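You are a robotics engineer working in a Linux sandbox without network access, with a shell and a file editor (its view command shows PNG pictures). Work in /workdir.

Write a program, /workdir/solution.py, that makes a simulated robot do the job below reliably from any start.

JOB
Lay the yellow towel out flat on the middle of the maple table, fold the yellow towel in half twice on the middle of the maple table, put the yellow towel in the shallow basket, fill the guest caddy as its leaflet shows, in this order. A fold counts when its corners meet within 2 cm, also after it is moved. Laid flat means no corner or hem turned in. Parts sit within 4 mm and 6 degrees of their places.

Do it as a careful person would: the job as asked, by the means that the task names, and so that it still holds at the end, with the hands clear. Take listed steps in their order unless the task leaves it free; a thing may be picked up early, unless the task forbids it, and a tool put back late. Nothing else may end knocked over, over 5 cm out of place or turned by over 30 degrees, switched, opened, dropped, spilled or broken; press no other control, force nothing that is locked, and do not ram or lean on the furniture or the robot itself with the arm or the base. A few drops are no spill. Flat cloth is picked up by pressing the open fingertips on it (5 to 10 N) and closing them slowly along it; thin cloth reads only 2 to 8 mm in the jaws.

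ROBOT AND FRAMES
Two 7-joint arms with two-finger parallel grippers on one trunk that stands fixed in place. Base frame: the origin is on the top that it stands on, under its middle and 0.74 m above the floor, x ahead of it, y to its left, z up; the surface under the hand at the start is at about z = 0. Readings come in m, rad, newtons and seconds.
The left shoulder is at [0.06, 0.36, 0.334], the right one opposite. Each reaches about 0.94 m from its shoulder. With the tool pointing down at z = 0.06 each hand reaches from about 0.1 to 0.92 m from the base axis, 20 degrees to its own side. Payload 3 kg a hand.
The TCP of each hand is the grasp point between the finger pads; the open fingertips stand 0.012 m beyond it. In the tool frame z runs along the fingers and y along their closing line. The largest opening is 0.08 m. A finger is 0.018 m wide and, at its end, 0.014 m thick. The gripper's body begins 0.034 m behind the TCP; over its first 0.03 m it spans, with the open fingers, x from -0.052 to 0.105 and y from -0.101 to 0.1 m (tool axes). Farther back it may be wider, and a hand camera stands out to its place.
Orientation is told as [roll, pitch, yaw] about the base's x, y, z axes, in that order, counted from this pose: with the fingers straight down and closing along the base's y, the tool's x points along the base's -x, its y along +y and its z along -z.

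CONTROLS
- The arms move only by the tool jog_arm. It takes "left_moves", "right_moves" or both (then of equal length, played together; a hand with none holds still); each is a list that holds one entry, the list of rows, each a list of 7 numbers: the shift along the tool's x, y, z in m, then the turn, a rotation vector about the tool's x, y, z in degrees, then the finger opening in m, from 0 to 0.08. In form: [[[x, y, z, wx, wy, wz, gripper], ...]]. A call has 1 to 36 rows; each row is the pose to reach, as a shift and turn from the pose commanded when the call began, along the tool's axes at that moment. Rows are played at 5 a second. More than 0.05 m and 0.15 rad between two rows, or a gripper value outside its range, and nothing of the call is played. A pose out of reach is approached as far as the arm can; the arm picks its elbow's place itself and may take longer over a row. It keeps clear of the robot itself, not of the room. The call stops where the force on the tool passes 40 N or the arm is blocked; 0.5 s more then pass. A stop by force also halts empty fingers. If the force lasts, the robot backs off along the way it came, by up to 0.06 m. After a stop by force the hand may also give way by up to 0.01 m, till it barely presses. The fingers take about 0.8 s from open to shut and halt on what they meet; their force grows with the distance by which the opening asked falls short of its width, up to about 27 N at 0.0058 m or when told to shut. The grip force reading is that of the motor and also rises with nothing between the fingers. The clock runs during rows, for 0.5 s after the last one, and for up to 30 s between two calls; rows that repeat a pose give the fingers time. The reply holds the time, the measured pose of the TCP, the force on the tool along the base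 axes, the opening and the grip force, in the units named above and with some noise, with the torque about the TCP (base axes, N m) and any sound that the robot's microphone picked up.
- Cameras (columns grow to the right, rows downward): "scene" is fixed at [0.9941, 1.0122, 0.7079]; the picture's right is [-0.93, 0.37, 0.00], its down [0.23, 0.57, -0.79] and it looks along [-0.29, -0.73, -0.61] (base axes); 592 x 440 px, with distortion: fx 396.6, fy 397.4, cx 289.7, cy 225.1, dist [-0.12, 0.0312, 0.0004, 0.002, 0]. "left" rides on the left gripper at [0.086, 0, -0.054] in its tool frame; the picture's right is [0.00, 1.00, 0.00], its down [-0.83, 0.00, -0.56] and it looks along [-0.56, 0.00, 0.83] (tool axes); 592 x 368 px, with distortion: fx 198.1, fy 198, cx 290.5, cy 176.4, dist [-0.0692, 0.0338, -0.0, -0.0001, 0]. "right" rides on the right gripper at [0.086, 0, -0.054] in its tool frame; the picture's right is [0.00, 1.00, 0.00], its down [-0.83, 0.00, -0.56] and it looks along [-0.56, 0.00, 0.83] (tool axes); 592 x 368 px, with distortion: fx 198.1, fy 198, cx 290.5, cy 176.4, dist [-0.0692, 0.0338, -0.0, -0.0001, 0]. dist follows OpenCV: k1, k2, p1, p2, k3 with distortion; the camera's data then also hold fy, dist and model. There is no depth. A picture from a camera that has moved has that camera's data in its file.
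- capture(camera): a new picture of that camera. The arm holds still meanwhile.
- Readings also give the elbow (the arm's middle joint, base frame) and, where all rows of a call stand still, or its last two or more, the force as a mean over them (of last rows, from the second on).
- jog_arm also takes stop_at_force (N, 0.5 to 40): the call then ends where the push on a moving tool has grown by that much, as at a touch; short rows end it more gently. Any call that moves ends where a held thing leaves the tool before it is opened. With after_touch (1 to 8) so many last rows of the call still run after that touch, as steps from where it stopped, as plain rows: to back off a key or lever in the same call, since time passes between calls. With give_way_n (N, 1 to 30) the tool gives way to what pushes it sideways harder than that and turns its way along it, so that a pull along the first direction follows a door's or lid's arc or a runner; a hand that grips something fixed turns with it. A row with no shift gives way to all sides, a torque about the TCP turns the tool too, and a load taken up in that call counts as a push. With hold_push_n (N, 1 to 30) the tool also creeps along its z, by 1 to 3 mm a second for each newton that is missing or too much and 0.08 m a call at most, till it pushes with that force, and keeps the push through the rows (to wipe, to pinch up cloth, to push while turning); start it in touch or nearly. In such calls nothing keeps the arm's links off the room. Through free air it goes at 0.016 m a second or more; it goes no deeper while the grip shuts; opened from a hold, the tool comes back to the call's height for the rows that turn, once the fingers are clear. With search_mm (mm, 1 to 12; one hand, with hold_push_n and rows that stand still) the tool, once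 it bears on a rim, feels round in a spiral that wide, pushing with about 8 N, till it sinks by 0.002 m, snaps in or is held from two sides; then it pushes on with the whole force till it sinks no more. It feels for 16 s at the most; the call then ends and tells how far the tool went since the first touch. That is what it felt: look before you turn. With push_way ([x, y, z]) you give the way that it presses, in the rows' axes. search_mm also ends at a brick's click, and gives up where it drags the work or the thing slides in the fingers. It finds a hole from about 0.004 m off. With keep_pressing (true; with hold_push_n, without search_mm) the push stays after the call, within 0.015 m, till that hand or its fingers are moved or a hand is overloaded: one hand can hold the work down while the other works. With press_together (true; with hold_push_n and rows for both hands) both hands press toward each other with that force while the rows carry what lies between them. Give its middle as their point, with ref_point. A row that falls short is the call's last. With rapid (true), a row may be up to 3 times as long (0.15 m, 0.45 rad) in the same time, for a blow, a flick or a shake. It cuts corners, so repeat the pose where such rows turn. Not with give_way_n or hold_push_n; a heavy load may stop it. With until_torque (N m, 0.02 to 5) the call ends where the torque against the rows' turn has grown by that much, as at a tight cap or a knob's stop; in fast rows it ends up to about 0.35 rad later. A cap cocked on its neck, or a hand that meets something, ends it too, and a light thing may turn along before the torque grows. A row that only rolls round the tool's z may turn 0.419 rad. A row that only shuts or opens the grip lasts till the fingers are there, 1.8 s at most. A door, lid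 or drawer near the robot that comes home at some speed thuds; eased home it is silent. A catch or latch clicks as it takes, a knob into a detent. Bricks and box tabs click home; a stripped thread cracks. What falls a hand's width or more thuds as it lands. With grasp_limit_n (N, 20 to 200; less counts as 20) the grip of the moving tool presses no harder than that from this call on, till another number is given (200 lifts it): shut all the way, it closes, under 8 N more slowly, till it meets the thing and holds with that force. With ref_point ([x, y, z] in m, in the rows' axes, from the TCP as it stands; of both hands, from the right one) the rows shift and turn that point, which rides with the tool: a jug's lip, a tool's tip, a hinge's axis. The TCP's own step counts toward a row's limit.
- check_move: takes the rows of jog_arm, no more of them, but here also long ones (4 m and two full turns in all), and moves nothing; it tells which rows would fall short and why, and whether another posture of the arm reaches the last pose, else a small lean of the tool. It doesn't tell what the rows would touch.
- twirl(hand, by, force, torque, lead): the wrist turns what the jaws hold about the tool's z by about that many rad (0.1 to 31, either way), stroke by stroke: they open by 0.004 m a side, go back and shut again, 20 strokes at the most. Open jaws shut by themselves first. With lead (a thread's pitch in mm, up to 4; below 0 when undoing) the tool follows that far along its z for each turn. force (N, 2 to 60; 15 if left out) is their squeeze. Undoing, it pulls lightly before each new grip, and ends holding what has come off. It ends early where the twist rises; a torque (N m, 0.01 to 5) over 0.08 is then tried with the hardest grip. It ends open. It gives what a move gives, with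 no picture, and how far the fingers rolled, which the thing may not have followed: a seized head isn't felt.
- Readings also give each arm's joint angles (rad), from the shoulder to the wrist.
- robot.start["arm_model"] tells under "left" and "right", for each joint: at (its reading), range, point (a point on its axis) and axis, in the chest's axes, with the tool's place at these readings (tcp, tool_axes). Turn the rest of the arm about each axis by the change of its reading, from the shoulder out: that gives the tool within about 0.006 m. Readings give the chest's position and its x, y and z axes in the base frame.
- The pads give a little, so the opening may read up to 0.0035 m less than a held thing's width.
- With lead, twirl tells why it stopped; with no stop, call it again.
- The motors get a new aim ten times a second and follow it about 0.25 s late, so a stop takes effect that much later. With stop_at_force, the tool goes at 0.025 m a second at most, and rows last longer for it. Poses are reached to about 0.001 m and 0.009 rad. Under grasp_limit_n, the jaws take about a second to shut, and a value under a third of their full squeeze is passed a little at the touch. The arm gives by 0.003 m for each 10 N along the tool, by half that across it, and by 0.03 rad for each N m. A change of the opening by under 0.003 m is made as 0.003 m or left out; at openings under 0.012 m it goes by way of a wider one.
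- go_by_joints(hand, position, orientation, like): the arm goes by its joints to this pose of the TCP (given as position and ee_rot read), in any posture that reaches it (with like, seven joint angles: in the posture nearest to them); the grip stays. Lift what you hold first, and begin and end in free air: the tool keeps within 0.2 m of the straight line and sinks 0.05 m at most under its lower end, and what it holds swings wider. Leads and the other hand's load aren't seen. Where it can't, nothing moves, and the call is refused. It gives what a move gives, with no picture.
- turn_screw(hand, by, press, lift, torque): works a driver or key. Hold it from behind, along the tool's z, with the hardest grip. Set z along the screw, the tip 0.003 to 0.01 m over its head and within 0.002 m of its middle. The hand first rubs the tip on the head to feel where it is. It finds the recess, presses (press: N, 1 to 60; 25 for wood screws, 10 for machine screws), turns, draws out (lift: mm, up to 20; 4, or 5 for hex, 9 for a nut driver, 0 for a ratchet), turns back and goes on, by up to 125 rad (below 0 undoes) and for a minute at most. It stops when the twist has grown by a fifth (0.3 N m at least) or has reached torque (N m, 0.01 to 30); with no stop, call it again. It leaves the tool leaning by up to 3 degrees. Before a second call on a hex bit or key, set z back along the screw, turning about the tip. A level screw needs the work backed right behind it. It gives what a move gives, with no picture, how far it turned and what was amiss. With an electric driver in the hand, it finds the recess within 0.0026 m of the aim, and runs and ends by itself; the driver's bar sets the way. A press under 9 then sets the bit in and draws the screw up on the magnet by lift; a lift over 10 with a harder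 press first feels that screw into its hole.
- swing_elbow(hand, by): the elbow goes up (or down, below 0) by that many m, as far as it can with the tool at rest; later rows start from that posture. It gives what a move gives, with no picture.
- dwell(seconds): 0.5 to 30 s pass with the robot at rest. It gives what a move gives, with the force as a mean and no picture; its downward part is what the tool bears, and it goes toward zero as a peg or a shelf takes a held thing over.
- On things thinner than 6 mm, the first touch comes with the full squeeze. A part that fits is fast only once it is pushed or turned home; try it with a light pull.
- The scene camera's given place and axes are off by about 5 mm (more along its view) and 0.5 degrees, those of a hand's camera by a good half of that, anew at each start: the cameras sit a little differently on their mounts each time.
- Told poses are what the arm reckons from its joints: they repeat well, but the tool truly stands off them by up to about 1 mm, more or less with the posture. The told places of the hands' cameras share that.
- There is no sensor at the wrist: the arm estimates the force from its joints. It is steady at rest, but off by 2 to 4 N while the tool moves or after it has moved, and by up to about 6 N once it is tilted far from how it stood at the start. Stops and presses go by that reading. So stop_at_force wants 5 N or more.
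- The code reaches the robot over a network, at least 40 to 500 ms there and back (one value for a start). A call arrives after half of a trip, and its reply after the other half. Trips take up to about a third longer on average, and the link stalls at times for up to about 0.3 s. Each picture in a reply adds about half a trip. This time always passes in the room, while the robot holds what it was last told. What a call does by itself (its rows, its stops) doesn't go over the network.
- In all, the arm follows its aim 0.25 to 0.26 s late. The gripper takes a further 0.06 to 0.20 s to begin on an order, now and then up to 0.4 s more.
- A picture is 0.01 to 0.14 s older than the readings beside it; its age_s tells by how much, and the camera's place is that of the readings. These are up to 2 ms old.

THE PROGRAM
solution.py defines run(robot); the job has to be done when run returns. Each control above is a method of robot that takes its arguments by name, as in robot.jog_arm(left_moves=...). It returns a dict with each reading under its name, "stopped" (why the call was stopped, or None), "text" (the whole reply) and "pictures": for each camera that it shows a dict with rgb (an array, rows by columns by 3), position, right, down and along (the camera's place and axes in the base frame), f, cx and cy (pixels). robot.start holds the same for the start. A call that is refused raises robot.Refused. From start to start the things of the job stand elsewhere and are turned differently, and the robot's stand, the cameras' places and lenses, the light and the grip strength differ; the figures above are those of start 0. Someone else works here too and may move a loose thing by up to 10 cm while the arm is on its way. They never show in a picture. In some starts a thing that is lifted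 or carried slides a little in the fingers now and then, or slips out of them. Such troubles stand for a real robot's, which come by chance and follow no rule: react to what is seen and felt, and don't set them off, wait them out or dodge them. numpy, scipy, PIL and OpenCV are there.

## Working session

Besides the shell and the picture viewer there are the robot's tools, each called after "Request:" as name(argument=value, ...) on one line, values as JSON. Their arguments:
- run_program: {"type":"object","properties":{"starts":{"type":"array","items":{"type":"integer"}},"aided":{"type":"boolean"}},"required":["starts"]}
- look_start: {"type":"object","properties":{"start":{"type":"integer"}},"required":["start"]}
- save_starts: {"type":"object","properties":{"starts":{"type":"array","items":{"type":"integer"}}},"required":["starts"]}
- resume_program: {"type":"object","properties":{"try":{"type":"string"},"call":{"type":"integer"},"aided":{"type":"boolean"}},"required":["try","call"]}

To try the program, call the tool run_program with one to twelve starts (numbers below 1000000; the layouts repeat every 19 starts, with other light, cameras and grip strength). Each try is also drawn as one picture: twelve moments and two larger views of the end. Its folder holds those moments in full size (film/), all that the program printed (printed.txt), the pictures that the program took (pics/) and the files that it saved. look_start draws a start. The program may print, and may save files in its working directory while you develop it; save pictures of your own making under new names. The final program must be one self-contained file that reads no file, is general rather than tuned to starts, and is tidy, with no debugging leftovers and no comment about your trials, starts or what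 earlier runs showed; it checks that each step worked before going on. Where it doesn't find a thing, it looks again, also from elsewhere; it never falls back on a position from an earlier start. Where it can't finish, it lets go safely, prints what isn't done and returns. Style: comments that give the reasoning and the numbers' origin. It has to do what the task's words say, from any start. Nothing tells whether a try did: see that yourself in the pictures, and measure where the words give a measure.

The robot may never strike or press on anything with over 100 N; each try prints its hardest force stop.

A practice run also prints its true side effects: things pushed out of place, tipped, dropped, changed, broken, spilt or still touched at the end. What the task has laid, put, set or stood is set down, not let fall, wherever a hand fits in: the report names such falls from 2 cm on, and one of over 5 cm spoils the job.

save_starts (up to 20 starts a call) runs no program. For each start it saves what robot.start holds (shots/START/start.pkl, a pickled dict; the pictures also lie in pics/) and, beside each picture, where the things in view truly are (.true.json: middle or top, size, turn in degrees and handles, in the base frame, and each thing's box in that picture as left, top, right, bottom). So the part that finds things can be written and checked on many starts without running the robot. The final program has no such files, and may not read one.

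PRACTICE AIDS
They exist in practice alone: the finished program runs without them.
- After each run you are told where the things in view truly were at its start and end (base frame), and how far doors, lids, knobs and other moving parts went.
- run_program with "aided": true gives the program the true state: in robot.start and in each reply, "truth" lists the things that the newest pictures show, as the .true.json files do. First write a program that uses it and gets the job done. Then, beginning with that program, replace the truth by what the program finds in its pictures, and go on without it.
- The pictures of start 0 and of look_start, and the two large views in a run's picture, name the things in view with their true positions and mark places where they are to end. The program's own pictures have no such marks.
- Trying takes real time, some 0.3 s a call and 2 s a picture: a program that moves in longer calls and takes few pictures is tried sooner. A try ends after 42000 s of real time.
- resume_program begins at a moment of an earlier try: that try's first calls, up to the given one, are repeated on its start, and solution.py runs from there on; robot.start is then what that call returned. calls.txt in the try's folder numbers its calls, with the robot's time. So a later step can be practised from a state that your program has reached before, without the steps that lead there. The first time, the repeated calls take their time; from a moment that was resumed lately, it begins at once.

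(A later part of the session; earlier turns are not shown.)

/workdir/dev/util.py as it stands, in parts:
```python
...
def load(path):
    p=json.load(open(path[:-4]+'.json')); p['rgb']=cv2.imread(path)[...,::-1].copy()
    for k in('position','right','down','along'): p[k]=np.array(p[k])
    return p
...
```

View /workdir/v/a.png

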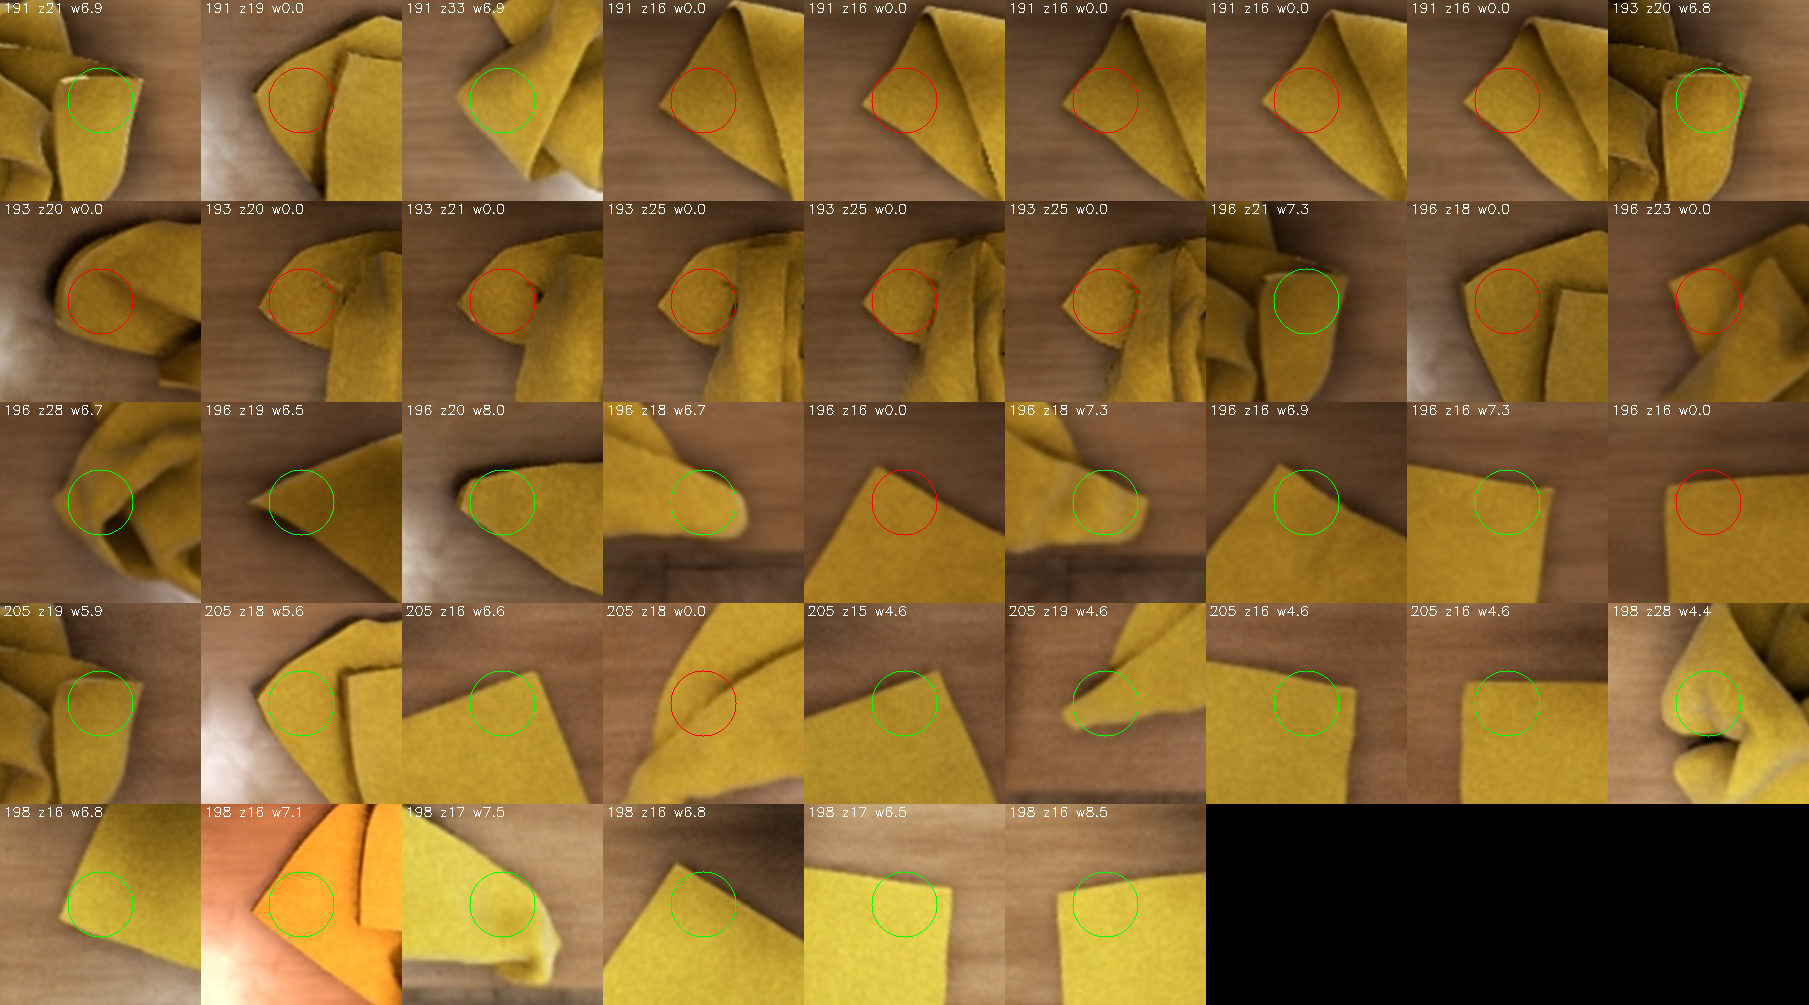

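```bash
cd /workdir; python3 - <<'E'
import json,glob
t=json.load(open(sorted(glob.glob('shots/0/pics/*scene.true.json'))[0]))
t=t['things'] if isinstance(t,dict) else t
for x in t:
    if any(k in x['name'] for k in('middle','towel','basket')): print(x)
E
diff runs/023_start11/solution.py runs/013_start11/solution.py | head -70; echo ======; sed -n '/^def run/,$p' runs/030_start11/solution.py; echo =====;  sed -n '/^def run/,$p' runs/037_start11/solution.py; cat dev/lay2.py; python3 dev/lay2.py
```

```text
{'name': 'yellow towel', 'centre': [0.537, 0.179, 0.022], 'corners': [[0.505, 0.301, 0.01], [0.46, 0.123, 0.025], [0.605, 0.088, 0.01], [0.629, 0.239, 0.005]], 'top_z': 0.071, 'own_corners': [[0.521, 0.118, 0.003], [0.447, 0.237, 0.004], [0.51, 0.242, 0.041], [0.593, 0.085, 0.003]], 'lies_open': 0.29, 'box': [292, 191, 364, 242]}
{'name': 'middle of the maple table', 'top': [0.46, 0.18, 0.0], 'size': [1.0, 0.56], 'yaw': 90.0}
{'name': 'towel basket', 'top': [0.507, 0.483, 0.008], 'size': [0.2, 0.27], 'yaw': 110.0}
{'name': 'shallow basket', 'centre': [0.507, 0.483, 0.023], 'size': [0.236, 0.306, 0.046], 'yaw': 110.0, 'tilt': 0, 'foot_top_z': [0.0, 0.046], 'box': [322, 230, 464, 341]}
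251,255d250
< def unpinch(b,hands,g=0.05,up=0.07):
<     b.move({h:[(None,None,g),(b.pos(h)+[0,0,up],None,g)] for h in hands},step=0.035)
< _tw=tw
< def tw(b,tag=''):
<     b.cap('scene'); _tw(b,tag)
260,277c255,256
< def RX(a): return Rot.from_euler('x',a,degrees=True).as_matrix()
< def RY(a): return Rot.from_euler('y',a,degrees=True).as_matrix()
< def RZ(a): return Rot.from_euler('z',a,degrees=True).as_matrix()
< def squeeze(b,hands,o,push=9,rate=0.007,way=None):
<     kw=dict(hold_push_n=push)
<     if way is not None: kw['push_way']=[float(v) for v in way]
<     t=b.last['time']; first=3
<     for k in range(5):
<         n=max(1,int(o/rate))
<         rep=b.play({h:[(b.pos(h),b.rot(h),o)]*first+[(b.pos(h),b.rot(h),o*(1-(i+1)/n)) for i in range(n)] for h in hands},**kw)
<         if not rep['stopped']: break
<         o=max(b.width(h) for h in hands); first=0
<     print('  closed %.1fs'%(b.last['time']-t),np.array([(b.pos(h)[2],b.force(h)[2],b.width(h)) for h in hands]).ravel())
< def pair(x,y,z,d,lean,roll=0,g=0.0):
<     return {'right':(np.array([x-d/2,y,z]),RX(roll)@rpy(0,-lean,0),g),'left':(np.array([x+d/2,y,z]),RX(roll)@rpy(0,-lean,180),g)}
< def seq(ps): return {h:[p[h] for p in ps] for h in('left','right')}
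< def side(x,yl,yr,z,g=0.0,pitch=0):
<     return {'right':(np.array([x,yr,z]),RY(pitch)@rpy(0,0,90),g),'left':(np.array([x,yl,z]),RY(pitch)@rpy(0,0,-90),g)}
---
> def unpinch(b,hands,g=0.05,up=0.07):
>     b.move({h:[(None,None,g),(b.pos(h)+[0,0,up],None,g)] for h in hands},step=0.035)
279,290c258,272
<     b=Bot(robot); tw(b); c=corners(b)[:,:2]; x,y=c.mean(0); d=0.236; lean=10
<     b.move({'left':[([0.66,0.42,0.24],rpy(0,0,-90),0.05),([0.69,y+0.03,0.12],rpy(0,-lean,180),0.05)],'right':[([0.45,0.1,0.24],rpy(0,0,0),0.05),([0.44,y-0.03,0.12],rpy(0,-lean,0),0.05)]},turn=0.14)
<     b.move(seq([pair(x,y,z,d,lean,g=0.05) for z in(0.06,0.028,0.018)]),turn=0.14)
<     if b.pos('left')[2]>0.04: return
<     squeeze(b,('left','right'),0.05,push=8,way=b.rot('right').T@[0,0,-1.0]); tw(b,'pinch')
<     x-=0.02
<     b.move(seq([pair(x,y,0.10,d,lean),pair(x,y-0.03,0.225,d,lean)]),hold=1); tw(b,'hang')
<     L=0.210; y0=0.05
<     b.move(seq([pair(x,y0,0.235,d,lean)]),hold=2); tw(b,'hang')
<     b.move(seq([pair(x,y0+h,z,d,lean,r) for h,z,r in [(0,L+0.006,0),(0.09,L-0.008,0),(0.15,L-0.035,0),(0.27,0.05,8),(0.29,0.028,10)]]),step=0.03); tw(b,'lay1')
<     unpinch(b,('left','right'))
<     b.move({'right':[([0.42,0.2,0.2],None,None),W('right',[0.5,-0.05,0.3],45)],'left':[([0.66,0.36,0.2],None,None),view_pose('left',[0.55,0.24],0.26,-90)]},turn=0.14); b.cap('left'); tw(b,'fold1?')
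---
>     b=Bot(robot); yc=0.265
>     c=corners(b)[:,:2]; L,R=c[0],c[1]; ul=unit(L-R); us=np.array([ul[1],-ul[0]])
>     yaw=near_yaw(ang(us),0)
>     pinch3(b,{'left':(L-0.030*ul+0.015*us,yaw,0.046),'right':(R+0.030*ul+0.015*us,yaw,0.046)},rate=0.009); b.cap('left'); b.cap('right'); tw(b,'pinch')
>     b.move({h:[(b.pos(h)+[0.02,0,0.08],None,None)] for h in('left','right')})
>     P=lambda x,z,d=0.335:([x,yc+d/2,z],[x,yc-d/2,z])
>     both(b,[P(0.60,0.24),P(0.72,0.33),P(0.75,0.31)],(0,0),hold=3); b.cap('scene'); tw(b,'hang')
>     both(b,[P(0.72,0.27),P(0.48,0.045),P(0.45,0.022)],(0,0),step=0.03); b.cap('left'); b.cap('right'); tw(b,'lay')
>     unpinch(b,('left','right')); top_look(b,0.54,yc,'flat?')
>     c=corners(b)[:,:2]; L=(c[0]+c[3])/2; R=(c[1]+c[2])/2; ul=unit(L-R)
>     pinch3(b,{'left':(L-0.018*ul,near_yaw(ang(ul),90),0.05),'right':(R+0.018*ul,near_yaw(ang(ul),-90),0.05)},rate=0.009); b.cap('left'); b.cap('right'); tw(b,'pinch mid')
>     b.move({h:[(b.pos(h)+[0,0,0.17],None,None)] for h in('left','right')},hold=2); b.cap('scene');  b.cap('left'); tw(b,'hang mid')
>     d=np.linalg.norm(b.pos('left')-b.pos('right'))
>     both(b,[P(0.44,0.17,d),P(0.47,0.135,d),P(0.61,0.04,d),P(0.63,0.026,d)],(90,-90),step=0.025); b.cap('left'); b.cap('right'); tw(b,'lay mid')
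>     unpinch(b,('left','right')); top_look(b,0.54,yc,'fold1?')
======
def run(robot):
    global T0; T0=time.time()
    try: run2(robot)
    except SystemError as e: print(e)
def RX(a): return Rot.from_euler('x',a,degrees=True).as_matrix()
def RY(a): return Rot.from_euler('y',a,degrees=True).as_matrix()
def RZ(a): return Rot.from_euler('z',a,degrees=True).as_matrix()
def squeeze(b,hands,o,push=9,rate=0.007,way=None):
    kw=dict(hold_push_n=push)
    if way is not None: kw['push_way']=[float(v) for v in way]
    t=b.last['time']; first=3
    for k in range(5):
        n=max(1,int(o/rate))
        rep=b.play({h:[(b.pos(h),b.rot(h),o)]*first+[(b.pos(h),b.rot(h),o*(1-(i+1)/n)) for i in range(n)] for h in hands},**kw)
        if not rep['stopped']: break
        o=max(b.width(h) for h in hands); first=0
    print('  closed %.1fs'%(b.last['time']-t),np.array([(b.pos(h)[2],b.force(h)[2],b.width(h)) for h in hands]).ravel())
def seq(ps): return {h:[p[h] for p in ps] for h in('left','right')}
def side(x,yl,yr,z,g=0.0,pitch=0,lean=5):
    return {'right':(np.array([x,yr,z]),RY(pitch)@rpy(0,-lean,90),g),'left':(np.array([x,yl,z]),RY(pitch)@rpy(0,-lean,-90),g)}
def look(b,tag):
    b.move({'right':[W('right',[0.5,-0.05,0.3],45)],'left':[view_pose('left',[0.53,0.24],0.22,-90)]},turn=0.14); b.cap('left'); tw(b,tag)
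def run2(robot):
    b=Bot(robot); yl=b.pos('left')[1]-0.01; yr=b.pos('right')[1]-0.01; ln=10
    prof=[(0.745,0.155,25),(0.745,0.07,25),(0.70,0.04,20),(0.64,0.032,15),(0.53,0.032,10)]
    b.move(seq([side(0.58,yl,yr,0.16,0,-10,ln),side(0.745,yl,yr,0.16,0,-25,ln)]),hold=2,turn=0.14); tw(b,'hang')
    b.move(seq([side(x,yl,yr,z,0,-r,ln) for x,z,r in prof[:3]]),step=0.025,turn=0.14); tw(b,'edge'); print(b.last['right_elbow'])
    b.move(seq([side(x,yl,yr,z,0,-r,ln) for x,z,r in prof[3:]]),step=0.025,turn=0.14); b.cap('right'); b.cap('left'); tw(b,'lay2')
    b.move(seq([side(0.53,yl,yr,0.034,0.045,-10),side(0.52,yl,yr,0.10,0.045,0)]),turn=0.14); b.cap('right'); look(b,'fold2?')
    c=corners(b)[:,:2]; x=c[:,0].mean()-0.066; y=c[:,1].mean()+0.208-0.026; R=RX(-8)@rpy(0,0,0)
    b.move({'left':[([x,y,0.07],R,0.07),([x,y,0.035],R,0.07),([x,y,0.028],R,0.07)]},turn=0.14); b.cap('left')
    squeeze(b,('left',),0.07); b.cap('left'); tw(b,'pinch')
    b.move({'left':[([x,y+0.04,0.085],None,None),([0.49,0.58,0.085],None,None)]},step=0.025); b.cap('left'); tw(b,'rim')
    b.move({'left':[([0.49,0.66,0.085],None,None),([0.49,0.71,0.06],None,None),([0.49,0.715,0.04],None,None)]},step=0.02); tw(b,'in')
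    b.move({'left':[([0.49,0.70,0.04],None,0.045),([0.49,0.70,0.11],None,0.045),view_pose('left',[0.50,0.63],0.22)]},turn=0.14); b.cap('left'); tw(b,'end')
=====
def run(robot):
    global T0; T0=time.time()
    try: run2(robot)
    except SystemError as e: print(e)
def RX(a): return Rot.from_euler('x',a,degrees=True).as_matrix()
def RY(a): return Rot.from_euler('y',a,degrees=True).as_matrix()
def RZ(a): return Rot.from_euler('z',a,degrees=True).as_matrix()
def squeeze(b,hands,o,push=9,rate=0.007,way=None):
    kw=dict(hold_push_n=push)
    if way is not None: kw['push_way']=[float(v) for v in way]
    t=b.last['time']; first=3
    for k in range(5):
        n=max(1,int(o/rate))
        rep=b.play({h:[(b.pos(h),b.rot(h),o)]*first+[(b.pos(h),b.rot(h),o*(1-(i+1)/n)) for i in range(n)] for h in hands},**kw)
        if not rep['stopped']: break
        o=max(b.width(h) for h in hands); first=0
    print('  closed %.1fs'%(b.last['time']-t),np.array([(b.pos(h)[2],b.force(h)[2],b.width(h)) for h in hands]).ravel())
def seq(ps): return {h:[p[h] for p in ps] for h in('left','right')}
def side(x,yl,yr,z,g=0.0,pitch=0,lean=5):
    return {'right':(np.array([x,yr,z]),RY(pitch)@rpy(0,-lean,90),g),'left':(np.array([x,yl,z]),RY(pitch)@rpy(0,-lean,-90),g)}
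def look(b,tag):
    b.move({'right':[W('right',[0.5,-0.05,0.3],45)],'left':[view_pose('left',[0.53,0.24],0.22,-90)]},turn=0.14); b.cap('left'); tw(b,tag)
class Arm:
    def __init__(s, m, chest):
        s.q0=np.array(m['at']); s.lo,s.hi=np.array(m['range']).T
        s.pt=np.array(m['point'])+chest; s.ax=np.array(m['axis']); s.ax/=np.linalg.norm(s.ax,axis=1)[:,None]
        s.tcp=np.array(m['tcp'])+chest; s.tool=np.array(m['tool_axes']).T
    def fk(s,q):
        R=np.eye(3); t=np.zeros(3); pts=[]; axs=[]
        for Q,p,a in zip(Rot.from_rotvec(s.ax*(q-s.q0)[:,None]).as_matrix(),s.pt,s.ax):
            pts.append(R@p+t); axs.append(R@a); t=t+R@(p-Q@p); R=R@Q
        return R@s.tcp+t,R@s.tool,np.array(pts),np.array(axs)
    def ik(s,p,R):
        """elbow-up posture"""
        d=p-s.pt[0]; bear=np.arctan2(d[1],d[0]); yaw=np.arctan2(-R[0,1],R[1,1])
        q7=((yaw-bear)*np.sign(s.ax[6,2])+0.785+np.pi)%(2*np.pi)-np.pi-0.785
        q=np.array([bear*np.sign(s.ax[0,2]),0.3,0,1.9,0,1.0,np.clip(q7,s.lo[6]+0.1,s.hi[6]-0.1)]); free=[0,1,3,4,5,6]
        for _ in range(40):
            pp,RR,pts,axs=s.fk(q)
            e=np.r_[p-pp,0.3*Rot.from_matrix(R@RR.T).as_rotvec()]
            if np.linalg.norm(e)<3e-4: return q
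            J=np.r_[np.cross(axs,pp-pts).T,0.3*axs.T][:,free]
            q[free]+=np.clip(np.linalg.solve(J.T@J+1e-4*np.eye(6),J.T@e),-0.4,0.4); q=np.clip(q,s.lo,s.hi)
        return None
def travel(b,h,p,R):
    if not hasattr(b,'arm'):
        st=b.r.start; b.arm={k:Arm(st['arm_model'][k],np.array(st['chest position'])) for k in('left','right')}
    q=b.arm[h].ik(np.array(p,float),R); t=b.last['time']; q0=b.last[h+'_joint angles']
    rep=b.note(b.r.go_by_joints(hand=h,position=[float(v) for v in p],orientation=[float(v) for v in Rot.from_matrix(R@DOWN).as_euler('xyz')],like=[float(v) for v in q]))
    print('travel %.1fs'%(b.last['time']-t),np.round(q0,2),q.round(2),np.round(b.last[h+'_joint angles'],2),b.pos(h)-p,rep['stopped'])
def run2(robot):
    b=Bot(robot); tw(b)
    xb,yb=0.489,0.637
    b.move({'left':[([xb,yb-0.003,0.08],None,None)]},step=0.02); tw(b,'a')
    b.move({'left':[([xb,yb+0.015,0.05],None,None)]},step=0.02); tw(b,'b')
    b.move({'left':[([xb,yb+0.03,0.036],None,None)]},step=0.02); b.cap('left'); tw(b,'in')
    b.move({'left':[([xb,yb+0.04,0.04],None,0.055),([xb,yb+0.04,0.11],None,0.055),view_pose('left',[xb-0.1,yb-0.03],0.16)]},turn=0.14); b.cap('left'); tw(b,'end')
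import json,cv2,numpy as np
def truth(s):
    seen={}
    for c in ['scene','left','right']:
        for t in json.load(open(f'/workdir/shots/{s}/pics/000_{c}.true.json'))['things']: seen[t['name']]=t
    return seen
if __name__=='__main__':
  for s in range(19):
    t=truth(s); y0=t['middle of the maple table']['top'][1]
    f=lambda n:'(%.3f,%.3f,%4.0f)'%(*t[n]['centre'][:2],t[n]['yaw']) if n in t else '-'
    print('%2d %.2f'%(s,y0),'bk',f('shallow basket'),'tub',f('small wash tub'),'tray',f('gray toiletry tray'),'cad',f('bamboo guest caddy'),'lf',f('guest caddy leaflet'))
  t=truth(0)
  for n in t: print(n,t[n].get('size'),t[n].get('centre'))
 0 0.18 bk (0.507,0.483, 110) tub - tray (0.444,-0.177,  91) cad (0.648,-0.106, -94) lf -
 1 0.28 bk (0.512,0.521,  81) tub - tray (0.453,-0.099,  78) cad (0.651,0.011,  82) lf -
 2 0.28 bk (0.494,0.623, 108) tub - tray (0.452,-0.072,  90) cad (0.632,-0.130, -99) lf (0.216,0.035,  98)
 3 0.18 bk (0.534,0.545, 103) tub (0.350,-0.452,  90) tray (0.460,-0.170,  93) cad (0.636,-0.131, -83) lf (0.198,-0.076,  98)
 4 0.23 bk (0.522,0.573,  80) tub - tray (0.450,-0.140,  96) cad (0.633,-0.095,  95) lf -
 5 0.33 bk (0.484,0.580,  95) tub (0.350,-0.302,  90) tray (0.445,-0.027,  95) cad (0.635,0.047,-103) lf (0.198,0.057,  85)
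 6 0.08 bk (0.529,0.389, 107) tub (0.350,-0.552,  90) tray (0.445,-0.270,  90) cad (0.640,-0.317, -95) lf (0.247,-0.148,  87)
 7 0.18 bk (0.478,0.440,  95) tub - tray (0.445,-0.170,  90) cad (0.606,-0.073,  88) lf -
 8 0.18 bk (0.499,0.412, 100) tub (0.350,-0.452,  90) tray (0.447,-0.189,  82) cad (0.655,-0.199,-104) lf (0.211,-0.046,  97)
 9 0.33 bk (0.531,0.569,  88) tub - tray (0.448,-0.020,  95) cad (0.631,-0.008, 100) lf -
10 0.28 bk (0.548,0.574,  87) tub - tray (0.458,-0.087,  78) cad (0.648,-0.005, -79) lf (0.226,0.007,  93)
11 0.28 bk (0.489,0.637,  93) tub - tray (0.447,-0.087,  95) cad (0.644,-0.125,  87) lf -
12 0.18 bk (0.524,0.508,  95) tub - tray (0.438,-0.176,  90) cad (0.611,-0.205, -86) lf -
13 0.18 bk (0.546,0.413,  87) tub (0.350,-0.452,  90) tray (0.445,-0.170,  90) cad (0.634,-0.148, 111) lf -
14 0.28 bk (0.479,0.561,  94) tub - tray (0.451,-0.091,  93) cad (0.636,-0.047, 105) lf (0.192,0.005,  88)
15 -0.12 bk (0.512,0.164,  80) tub (0.350,-0.752,  90) tray (0.456,-0.473,  99) cad (0.650,-0.441,  85) lf (0.235,-0.405,  89)
16 0.28 bk (0.525,0.553,  65) tub - tray (0.445,-0.070,  90) cad (0.637,-0.123,-179) lf (0.205,0.037,  93)
17 0.18 bk (0.504,0.428,  61) tub - tray (0.457,-0.174,  88) cad (0.637,-0.166,  92) lf -
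18 0.18 bk (0.511,0.521,  78) tub - tray (0.445,-0.170,  90) cad (0.628,-0.178,-102) lf -
yellow towel None [0.537, 0.179, 0.022]
middle of the maple table [1.0, 0.56] None
towel basket [0.2, 0.27] None
bamboo guest caddy [0.2, 0.124, 0.015] [0.648, -0.106, 0.008]
mini shampoo [0.03, 0.03, 0.078] [0.406, -0.099, 0.043]
mini lotion [0.03, 0.03, 0.078] [0.408, -0.255, 0.043]
mini body wash [0.03, 0.03, 0.078] [0.406, -0.149, 0.043]
votive candle [0.042, 0.042, 0.042] [0.407, -0.202, 0.025]
round guest dish [0.056, 0.056, 0.022] [0.476, -0.112, 0.015]
guest cup [0.05, 0.05, 0.07] [0.478, -0.242, 0.039]
round guest soap [0.041, 0.041, 0.022] [0.479, -0.179, 0.015]
gray toiletry tray [0.22, 0.15, 0.014] [0.444, -0.177, 0.007]
shallow basket [0.236, 0.306, 0.046] [0.507, 0.483, 0.023]
```

```bash
cd /workdir; for r in 023 024 025 026 027 028 029 030 031 033 036 037; do echo == $r; grep -v '^\s*$' runs/${r}_start11/printed.txt | cut -c1-170 | head -14; done; sed -n '/^def run2/,$p' runs/028_start11/solution.py;  sed -n '/^def run2/,$p' runs/033_start11/solution.py;  sed -n '/^def run2/,$p' runs/036_start11/solution.py
```

```text
== 023
 t=140/2 [[429,455,3],[431,61,3],[693,54,6],[701,470,3]] 0.98 w 0.0795 0.0799
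  closed 9.3s [0.0172 8.3    0.0059 0.0164 8.8    0.0041]
pinch t=156/95 [[430,443,3],[429,76,3],[705,76,6],[707,447,3]] 0.91 w 0.0059 0.0041
hang t=159/117 [[413,238,20],[411,228,21],[684,227,19],[682,256,19]] 0.08 w 0.0056 0.0041
hang t=161/136 [[413,54,34],[411,48,36],[683,56,31],[678,90,34]] 0.08 w 0.0056 0.0041
lay1 t=165/174 [[411,162,4],[410,159,11],[685,155,11],[689,160,5]] 0.48 w 0.0056 0.0041
fold1? t=171/200 [[412,160,4],[411,157,10],[685,153,11],[688,158,4]] 0.49 w 0.0777 0.05
== 024
 t=171/1 [[412,160,4],[411,157,10],[685,153,11],[688,158,4]] 0.49 w 0.0777 0.05
stopped stopped in row 9 (left hand): the held thing left the tool; the commanded pose is now the measured one
  closed 10.3s [0.0188 8.7    0.0081 0.0216 8.5    0.0089]
pinch t=185/90 [[433,156,5],[433,153,11],[660,153,12],[668,157,6]] 0.42 w 0.0081 0.0089
hang t=187/116 [[534,153,20],[528,153,31],[563,150,36],[547,155,21]] 0.1 w 0.0081 0.0081
hang t=190/136 [[674,152,22],[668,151,33],[696,149,38],[686,154,24]] 0.09 w 0.0081 0.0081
lay2 t=191/160 [[666,146,23],[654,147,35],[695,143,38],[680,147,25]] 0.1 w 0.0081 0.0081
fold2? t=197/217 [[670,139,3],[639,140,3],[704,129,3],[680,140,3]] 0.18 w 0.0799 0.0503
== 025
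hang t=190/18 [[635,153,22],[628,153,33],[659,150,38],[648,155,23]] 0.09 w 0.0081 0.0081
lay2 t=193/56 [[509,153,3],[478,149,3],[504,151,18],[513,155,11]] 0.23 w 0.0081 0.0081
hang t=197/89 [[665,154,20],[652,157,26],[680,152,40],[678,157,22]] 0.1 w 0.0078 0.0078
lay2 t=201/128 [[525,153,3],[504,150,3],[516,152,21],[530,156,13]] 0.25 w 0.0074 0.0078
short: time: 202.4
left_position: [0.4018, 0.3422, 0.0986]
left_ee_rot: [0.267, -0.083, -1.592]
left_contact_force: [-0.8, -1.2, -0.5]
left_moment: [-0.11, 0.05, -0.29]
left_grip_width: 0.0074
left_finger_force: 35.1
left_joint angles: [1.548, -0.314, -1.895, 2.831, -1.665, 0.117, -0.325]
left_elbow: [0.13
== 026
  closed 8.4s [ 0.0198 11.3     0.0085  0.0198 11.3     0.0081]
pinch t=183/71 [[434,154,4],[434,150,10],[678,164,7],[674,166,2]] 0.45 w 0.0085 0.0081
top t=186/100 [[434,154,4],[434,151,11],[563,158,95],[559,159,78]] 0.26 w 0.0063 0.0081
over t=189/131 [[434,154,3],[433,151,8],[455,159,35],[455,160,25]] 0.22 w 0.0063 0.0081
open t=191/155 [[434,154,3],[433,151,9],[453,156,39],[456,161,29]] 0.24 w 0.05 0.0503
fold2? t=197/176 [[434,154,3],[433,151,8],[360,155,3],[380,157,9]] 0.32 w 0.0795 0.0503
== 027
hang t=190/34 [[718,154,26],[709,157,29],[742,151,50],[729,156,29]] 0.11 w 0.0074 0.0078
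touch t=193/72 [[672,152,4],[654,149,3],[662,150,21],[677,154,16]] 0.19 w 0.0074 0.0078
[1.583, -1.391, -1.962, 2.475, -2.847, 0.745, -0.026] [1.684, 1.236, -0.993, 1.766, -0.112, 0.002, -0.108]
lay2 t=195/111 [[623,154,5],[607,151,3],[611,152,23],[628,157,17]] 0.24 w 0.007 0.007
short: time: 198.5
left_position: [0.6792, 0.3396, 0.1597]
left_ee_rot: [1.14, -0.035, -1.655]
left_contact_force: [2.2, 1.1, 1.1]
left_moment: [-0.06, 0.67, -0.2]
left_grip_width: 0.0067
left_finger_force: 31.7
left_joint angles: [1.656, -1.716, -1.799, 2.265, -2.852, 0.764, -0.321]
left_elbow: [0.1659, 0
== 028
  closed 7.2s [0.6475 0.3425 0.0172 8.8    0.0067 0.6486 0.1772 0.0199 8.6    0.0078]
pinch t=182/103 [[416,158,5],[415,154,11],[656,157,7],[664,166,2]] 0.46 w 0.0067 0.0078
top t=184/133 [[415,158,5],[415,154,11],[555,156,90],[557,170,73]] 0.29 w 0.0067 0.0078
over t=187/166 [[415,158,5],[414,154,11],[488,155,37],[493,168,22]] 0.27 w 0.0067 0.0078
open t=188/185 [[415,158,5],[414,154,11],[493,151,37],[501,162,28]] 0.27 w 0.0303 0.03
plough t=190/203 [[415,158,3],[414,154,9],[413,151,17],[464,165,39]] 0.27 w 0.0303 0.03
fold2? t=195/226 [[415,158,3],[414,154,9],[413,151,17],[436,158,33]] 0.27 w 0.0799 0.05
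  closed 5.5s [ 0.0214 10.5     0.0115]
pinch t=204/299 [[414,184,3],[412,181,9],[411,178,17],[435,183,33]] 0.24 w 0.0115 0.05
rim t=208/353 [[409,451,3],[407,448,8],[406,444,13],[429,440,20]] 0.22 w 0.0115 0.05
in t=211/403 [[406,565,11],[404,564,17],[404,560,24],[435,551,32]] 0.24 w 0.0115 0.05
end t=214/430 [[405,559,11],[402,558,17],[402,554,24],[434,544,31]] 0.25 w 0.0799 0.05
== 029
hang t=190/39 [[754,139,21],[734,139,32],[785,138,38],[770,140,25]] 0.1 w 0.0078 0.0078
edge t=193/71 [[752,139,-57],[747,150,-52],[785,135,-33],[776,139,-52]] 0.18 w 0.0078 0.0078
[2.18, -1.112, -2.18, 1.936, -1.513, 0.482, -0.695] [0.888, 1.136, -0.283, 1.19, 0.223, 0.435, -0.972]
lay2 t=195/101 [[689,134,7],[680,144,3],[681,131,21],[691,136,16]] 0.23 w 0.0078 0.0078
hang t=198/134 [[768,139,21],[759,148,27],[788,137,37],[780,142,22]] 0.1 w 0.0074 0.0078
edge t=200/158 [[765,136,-21],[755,153,-16],[772,136,-4],[775,140,-16]] 0.18 w 0.0074 0.0078
[2.061, -1.075, -2.129, 2.054, -1.412, 0.356, -0.817] [0.827, 0.977, -0.145, 1.429, 0.267, 0.213, -1.112]
lay2 t=203/181 [[689,132,3],[677,149,3],[684,131,20],[694,135,13]] 0.23 w 0.0074 0.0078
open t=205/200 [[691,132,3],[679,148,3],[686,131,20],[696,135,14]] 0.26 w 0.0455 0.0448
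fold2? t=207/209 [[691,132,3],[679,148,3],[686,131,20],[696,135,14]] 0.26 w 0.0799 0.0448
== 030
hang t=190/29 [[754,146,20],[737,148,28],[778,143,39],[769,148,22]] 0.1 w 0.0078 0.0078
edge t=193/60 [[764,145,-58],[758,143,-53],[792,141,-29],[780,147,-51]] 0.18 w 0.0078 0.0078
[0.2879, -0.1301, 0.3779]
lay2 t=195/93 [[647,145,7],[634,142,3],[637,139,21],[648,146,17]] 0.24 w 0.0074 0.0078
fold2? t=201/120 [[648,145,7],[636,142,3],[641,139,21],[650,146,17]] 0.27 w 0.0795 0.0448
  closed 4.9s [0.0225 8.9    0.0092]
pinch t=209/202 [[649,167,7],[637,164,3],[641,165,22],[651,168,18]] 0.24 w 0.0092 0.0448
rim t=213/272 [[563,447,5],[549,439,3],[557,441,20],[565,446,14]] 0.21 w 0.0092 0.0448
in t=216/317 [[556,563,11],[500,530,46],[551,556,25],[560,561,19]] 0.26 w 0.0092 0.0448
end t=218/341 [[555,562,11],[500,531,46],[551,555,24],[560,559,19]] 0.27 w 0.0799 0.0448
== 031
 t=201/2 [[648,145,7],[636,142,3],[641,139,21],[650,146,17]] 0.27 w 0.0795 0.0448
short: time: 206.7
left_position: [0.5346, 0.2489, 0.0781]
left_ee_rot: [-0.134, 0.01, 1.426]
left_contact_force: [-0.6, 1.3, 1.1]
left_moment: [-0.29, 0.01, 0.02]
left_grip_width: 0.0707
left_finger_force: 0.0
left_joint angles: [2.859, -0.349, -2.723, 2.487, -0.562, 0.234, 2.073]
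left_elbow: [0.2411, 0.3
== 033
 t=201/2 [[648,145,7],[636,142,3],[641,139,21],[650,146,17]] 0.27 w 0.0795 0.0448
travel 4.7s [ 2.44 -0.68 -1.92  2.19 -1.04  1.21 -0.42] [ 0.23  0.1   0.    2.54 -0.09  0.37  1.88] [ 0.24  0.1  -0.01  2.54 -0.09  0.36  1.88] [ 0.0001 -0.0002 -0.0002] 
  closed 5.4s [ 0.0242 11.5     0.0111]
pinch t=212/113 [[635,147,7],[623,143,3],[626,143,21],[636,148,17]] 0.23 w 0.0111 0.0448
hang t=215/157 [[579,151,28],[533,177,8],[615,143,66],[594,148,41]] 0.12 w 0.0089 0.0448
turned t=219/221 [[400,471,7],[385,496,3],[394,445,43],[400,456,20]] 0.12 w 0.0089 0.0448
rim t=222/280 [[388,548,17],[378,556,11],[377,566,30],[385,548,27]] 0.19 w 0.0089 0.0448
in t=224/332 [[393,604,16],[382,610,11],[382,621,31],[391,604,28]] 0.21 w 0.0089 0.0448
end t=227/367 [[391,603,16],[380,610,11],[380,621,31],[388,604,27]] 0.24 w 0.0795 0.0448
== 036
over t=220/66 [[390,500,52],[384,500,45],[383,507,68],[388,499,59]] 0.16 w 0.0089 0.0448
touch t=222/108 [[386,581,17],[381,582,11],[384,572,30],[384,578,22]] 0.14 w 0.0089 0.0448
in t=224/167 [[390,598,17],[387,594,11],[384,612,33],[390,597,27]] 0.22 w 0.0089 0.0448
end t=226/200 [[389,598,17],[385,594,11],[381,615,33],[388,597,27]] 0.26 w 0.0795 0.0448
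== 037
 t=222/4 [[386,581,17],[381,582,11],[384,572,30],[384,578,22]] 0.14 w 0.0089 0.0448
a t=223/24 [[385,582,17],[380,582,11],[383,577,29],[384,579,23]] 0.17 w 0.0089 0.0448
b t=224/44 [[385,582,17],[380,581,11],[383,581,33],[384,579,27]] 0.2 w 0.0089 0.0448
in t=226/70 [[385,581,17],[381,580,11],[380,591,33],[384,579,29]] 0.22 w 0.0089 0.0448
end t=228/95 [[385,579,17],[380,578,11],[378,588,32],[383,577,28]] 0.25 w 0.0799 0.0448
def run2(robot):
    b=Bot(robot); c=corners(b)[:,:2]; xf=c[:,0].max(); xn=c[:,0].min(); yr=c[:,1].max()+0.016; yl=c[:,1].mean()+0.208-0.020; o=0.044; x=xf-0.024
    b.move(seq([side(x-0.03,yl+0.03,yr-0.05,0.15,o,lean=10)]+[side(x,yl,yr,z,o,lean=10) for z in(0.06,0.033,0.022)]),turn=0.14)
    squeeze2(b,('left','right'),o,np.array([-1.0,0])); b.cap('left'); b.cap('right'); tw(b,'pinch')
    x=b.pos('left')[0]; xn=corners(b)[:,0].min(); m=(xn+0.272/2); r=x-m; xe=xn+0.066
    b.move(seq([side(m+r*np.cos(a),yl,yr,0.022+0.9*r*np.sin(a),lean=10) for a in np.radians([30,60,90])]),step=0.025); b.cap('left'); b.cap('right'); tw(b,'top')
    b.move(seq([side(xe+0.015,yl,yr,0.08,lean=10),side(xe,yl,yr,0.05,lean=10)]),step=0.025); b.cap('left'); b.cap('right'); tw(b,'over')
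    b.move(seq([side(xe,yl,yr,0.05,0.03,lean=10)]),hold=1); b.cap('right'); tw(b,'open')
    b.move(seq([side(xe-0.04,yl,yr,0.055,0.03,lean=10)]),step=0.02); b.cap('right'); tw(b,'plough')
    b.move(seq([side(xe-0.06,yl,yr,0.07,0.03,lean=10),side(xe-0.03,yl,yr,0.12,0.05,lean=10)]),step=0.02); b.cap('right')
    look(b,'fold2?')
    c=corners(b)[:,:2]; x=c[:,0].mean()+0.068; y=c[:,1].mean()+0.208-0.026; R=RX(-8)@rpy(0,0,0)
    b.move({'left':[([x,y,0.07],R,0.07),([x,y,0.035],R,0.07),([x,y,0.028],R,0.07)]},turn=0.14); b.cap('left')
    squeeze(b,('left',),0.07); b.cap('left'); tw(b,'pinch')
    b.move({'left':[([x,y+0.04,0.085],None,None),([0.49,0.58,0.085],None,None)]},step=0.025); b.cap('left'); tw(b,'rim')
    b.move({'left':[([0.49,0.66,0.085],None,None),([0.49,0.71,0.06],None,None),([0.49,0.715,0.04],None,None)]},step=0.02); b.cap('left'); tw(b,'in')
    b.move({'left':[([0.49,0.70,0.04],None,0.045),([0.49,0.70,0.11],None,0.045),view_pose('left',[0.50,0.63],0.22)]},turn=0.14); b.cap('left'); tw(b,'end')
def run2(robot):
    b=Bot(robot); tw(b); c=corners(b)[:,:2]
    x=c[:,0].mean()-0.136+0.026; y=c[:,1].mean()+0.104
    Q=lambda a,r=-8: RZ(a)@RX(r)@rpy(0,0,0)
    travel(b,"left",[x,y,0.15],Q(90))
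    b.move({"left":[([x,y,0.07],Q(90),0.07),([x,y,0.035],Q(90),0.07),([x,y,0.028],Q(90),0.07)]},turn=0.14); b.cap('left')
    squeeze(b,('left',),0.07); b.cap('left'); tw(b,'pinch')
    b.move({'left':[([x,y,0.06],None,None),([x+0.05,y,0.16],None,None)]},step=0.025,hold=1); b.cap('left'); b.cap('right'); tw(b,'hang')
    xb,yb=0.489,0.637
    b.move({'left':[([xb,yb-0.17,0.16],Q(3),None),([xb,yb-0.14,0.135],Q(3),None)]},step=0.03,turn=0.14,hold=1); b.cap('left'); tw(b,'turned')
    b.move({'left':[([xb,yb-0.08,0.11],None,None),([xb,yb-0.01,0.08],None,None)]},step=0.02); b.cap('left'); tw(b,'rim')
    b.move({'left':[([xb,yb+0.05,0.065],None,None),([xb,yb+0.07,0.04],None,None)]},step=0.02); b.cap('left'); tw(b,'in')
    b.move({'left':[([xb,yb+0.06,0.04],None,0.045),([xb,yb+0.06,0.11],None,0.045),view_pose('left',[xb,yb],0.22)]},turn=0.14); b.cap('left'); tw(b,'end')
def run2(robot):
    b=Bot(robot)
    Q=lambda a,r=-8: RZ(a)@RX(r)@rpy(0,0,0)
    xb,yb=0.489,0.637
    b.move({'left':[([xb,yb-0.19,0.16],Q(3),None),([xb,yb-0.13,0.15],Q(3),None),([xb,yb-0.07,0.14],Q(3),None)]},step=0.03,turn=0.14); tw(b,'over')
    b.move({'left':[([xb,yb-0.02,0.115],None,None)]},step=0.015); b.cap('left'); tw(b,'touch')
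    b.move({'left':[([xb,yb+0.035,0.075],None,None),([xb,yb+0.06,0.04],None,None)]},step=0.02); b.cap('left'); tw(b,'in')
    b.move({'left':[([xb,yb+0.055,0.04],None,0.045),([xb,yb+0.055,0.11],None,0.045),view_pose('left',[xb-0.1,yb-0.03],0.16)]},turn=0.14); b.cap('left'); tw(b,'end')
```

```bash
cd /workdir; cat runs/047_start214/log.txt | cut -c1-260; cat runs/047_start214/printed.txt; cat runs/047_start214/calls.txt | tail -32 | tr '\n' ';'; echo; cat runs/046_start214/log.txt | cut -c1-200 | grep -v merit | head -12
```

```text
basket merit 1.52 [0.485,0.576] 5
tray merit 0.77
caddy merit 1.84
room 0.319 0.744 (array([0.485, 0.576]), 5.0) (array([ 0.44 , -0.026]), 94.0) (array([0.631, 0.048]), -103.0) [0.19,0.781] [0.406,0.997]
basket merit 1.44 [0.485,0.578] 5
plan (array([0.485, 0.578]), np.float64(5.0)) (array([0.3  , 0.558]), np.float64(-2.5)) (array([0.236, 0.599]), np.float64(-90.0)) [0.0,0.112]
slide grip 0.0109 [0.1,1.8,1.3]
slid 0.0112 [0.5,1.3,2.8]
basket merit 1.52 [0.234,0.589] 92
basket now (array([0.234, 0.589]), np.float64(-88.0)) 52.1
caddy merit 2.01
Trouble: a finger landed on the wall that it should straddle.

Trouble: a hand fell 81 mm short.

Trouble: a hand fell 81 mm short.
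TROUBLE a hand fell 81 mm short
t 75 231.1
Trouble: a finger landed on the wall that it should straddle.
Trouble: a hand fell 81 mm short.
Trouble: a hand fell 81 mm short.
TROUBLE a hand fell 81 mm short
t 75 231.1
5 10.3 s capture;6 11.8 s capture;7 13.5 s jog_arm;8 13.7 s capture;9 17.8 s jog_arm;10 18.0 s capture;11 20.0 s jog_arm;12 20.2 s capture;13 25.3 s jog_arm;14 25.5 s capture;15 28.4 s jog_arm;16 28.7 s capture;17 33.0 s jog_arm;18 34.6 s jog_arm;19 36.8 s jog_arm;20 38.7 s jog_arm;21 44.4 s jog_arm;22 47.3 s jog_arm;23 48.6 s jog_arm;24 50.3 s jog_arm;25 52.1 s jog_arm;26 52.4 s capture;27 54.2 s jog_arm;28 54.4 s capture;29 59.4 s jog_arm;30 63.0 s jog_arm;31 64.6 s jog_arm;32 67.0 s jog_arm;33 68.3 s jog_arm;34 69.6 s jog_arm;35 73.3 s jog_arm;36 75.0 s jog_arm;
room 0.3189 0.744 (array([0.482, 0.575]), 5.0) (array([ 0.44 , -0.029]), 94.0) (array([0.633, 0.046]), -102.0) [0.19,0.788] [0.406,0.996]
plan (array([0.483, 0.577]), np.float64(5.0)) (array([0.352, 0.568]), np.float64(47.5)) (array([0.221, 0.619]), np.float64(90.0)) [-0.05,-0.112]
slide grip 0.0109 [1.8,-0.9,1.5]
slid 0.0109 [4.9,0.7,5.9]
basket now (array([0.222, 0.615]), np.float64(90.0)) 49.4
true [0.221, 0.621, 0.023] 179
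plan (array([0.221, 0.616]), np.float64(90.0)) (array([0.352, 0.565]), np.float64(67.5)) (array([0.482, 0.575]), np.float64(5.0)) [-0.05,-0.112]
slide grip 0.0109 [1.8,-1.6,6.9]
slid 0.0109 [0.8,-1.3,2.4]
basket now (array([0.483, 0.573]), np.float64(7.0)) 80.4
true [0.484, 0.577, 0.023] 97
t 80.4 218.6
```

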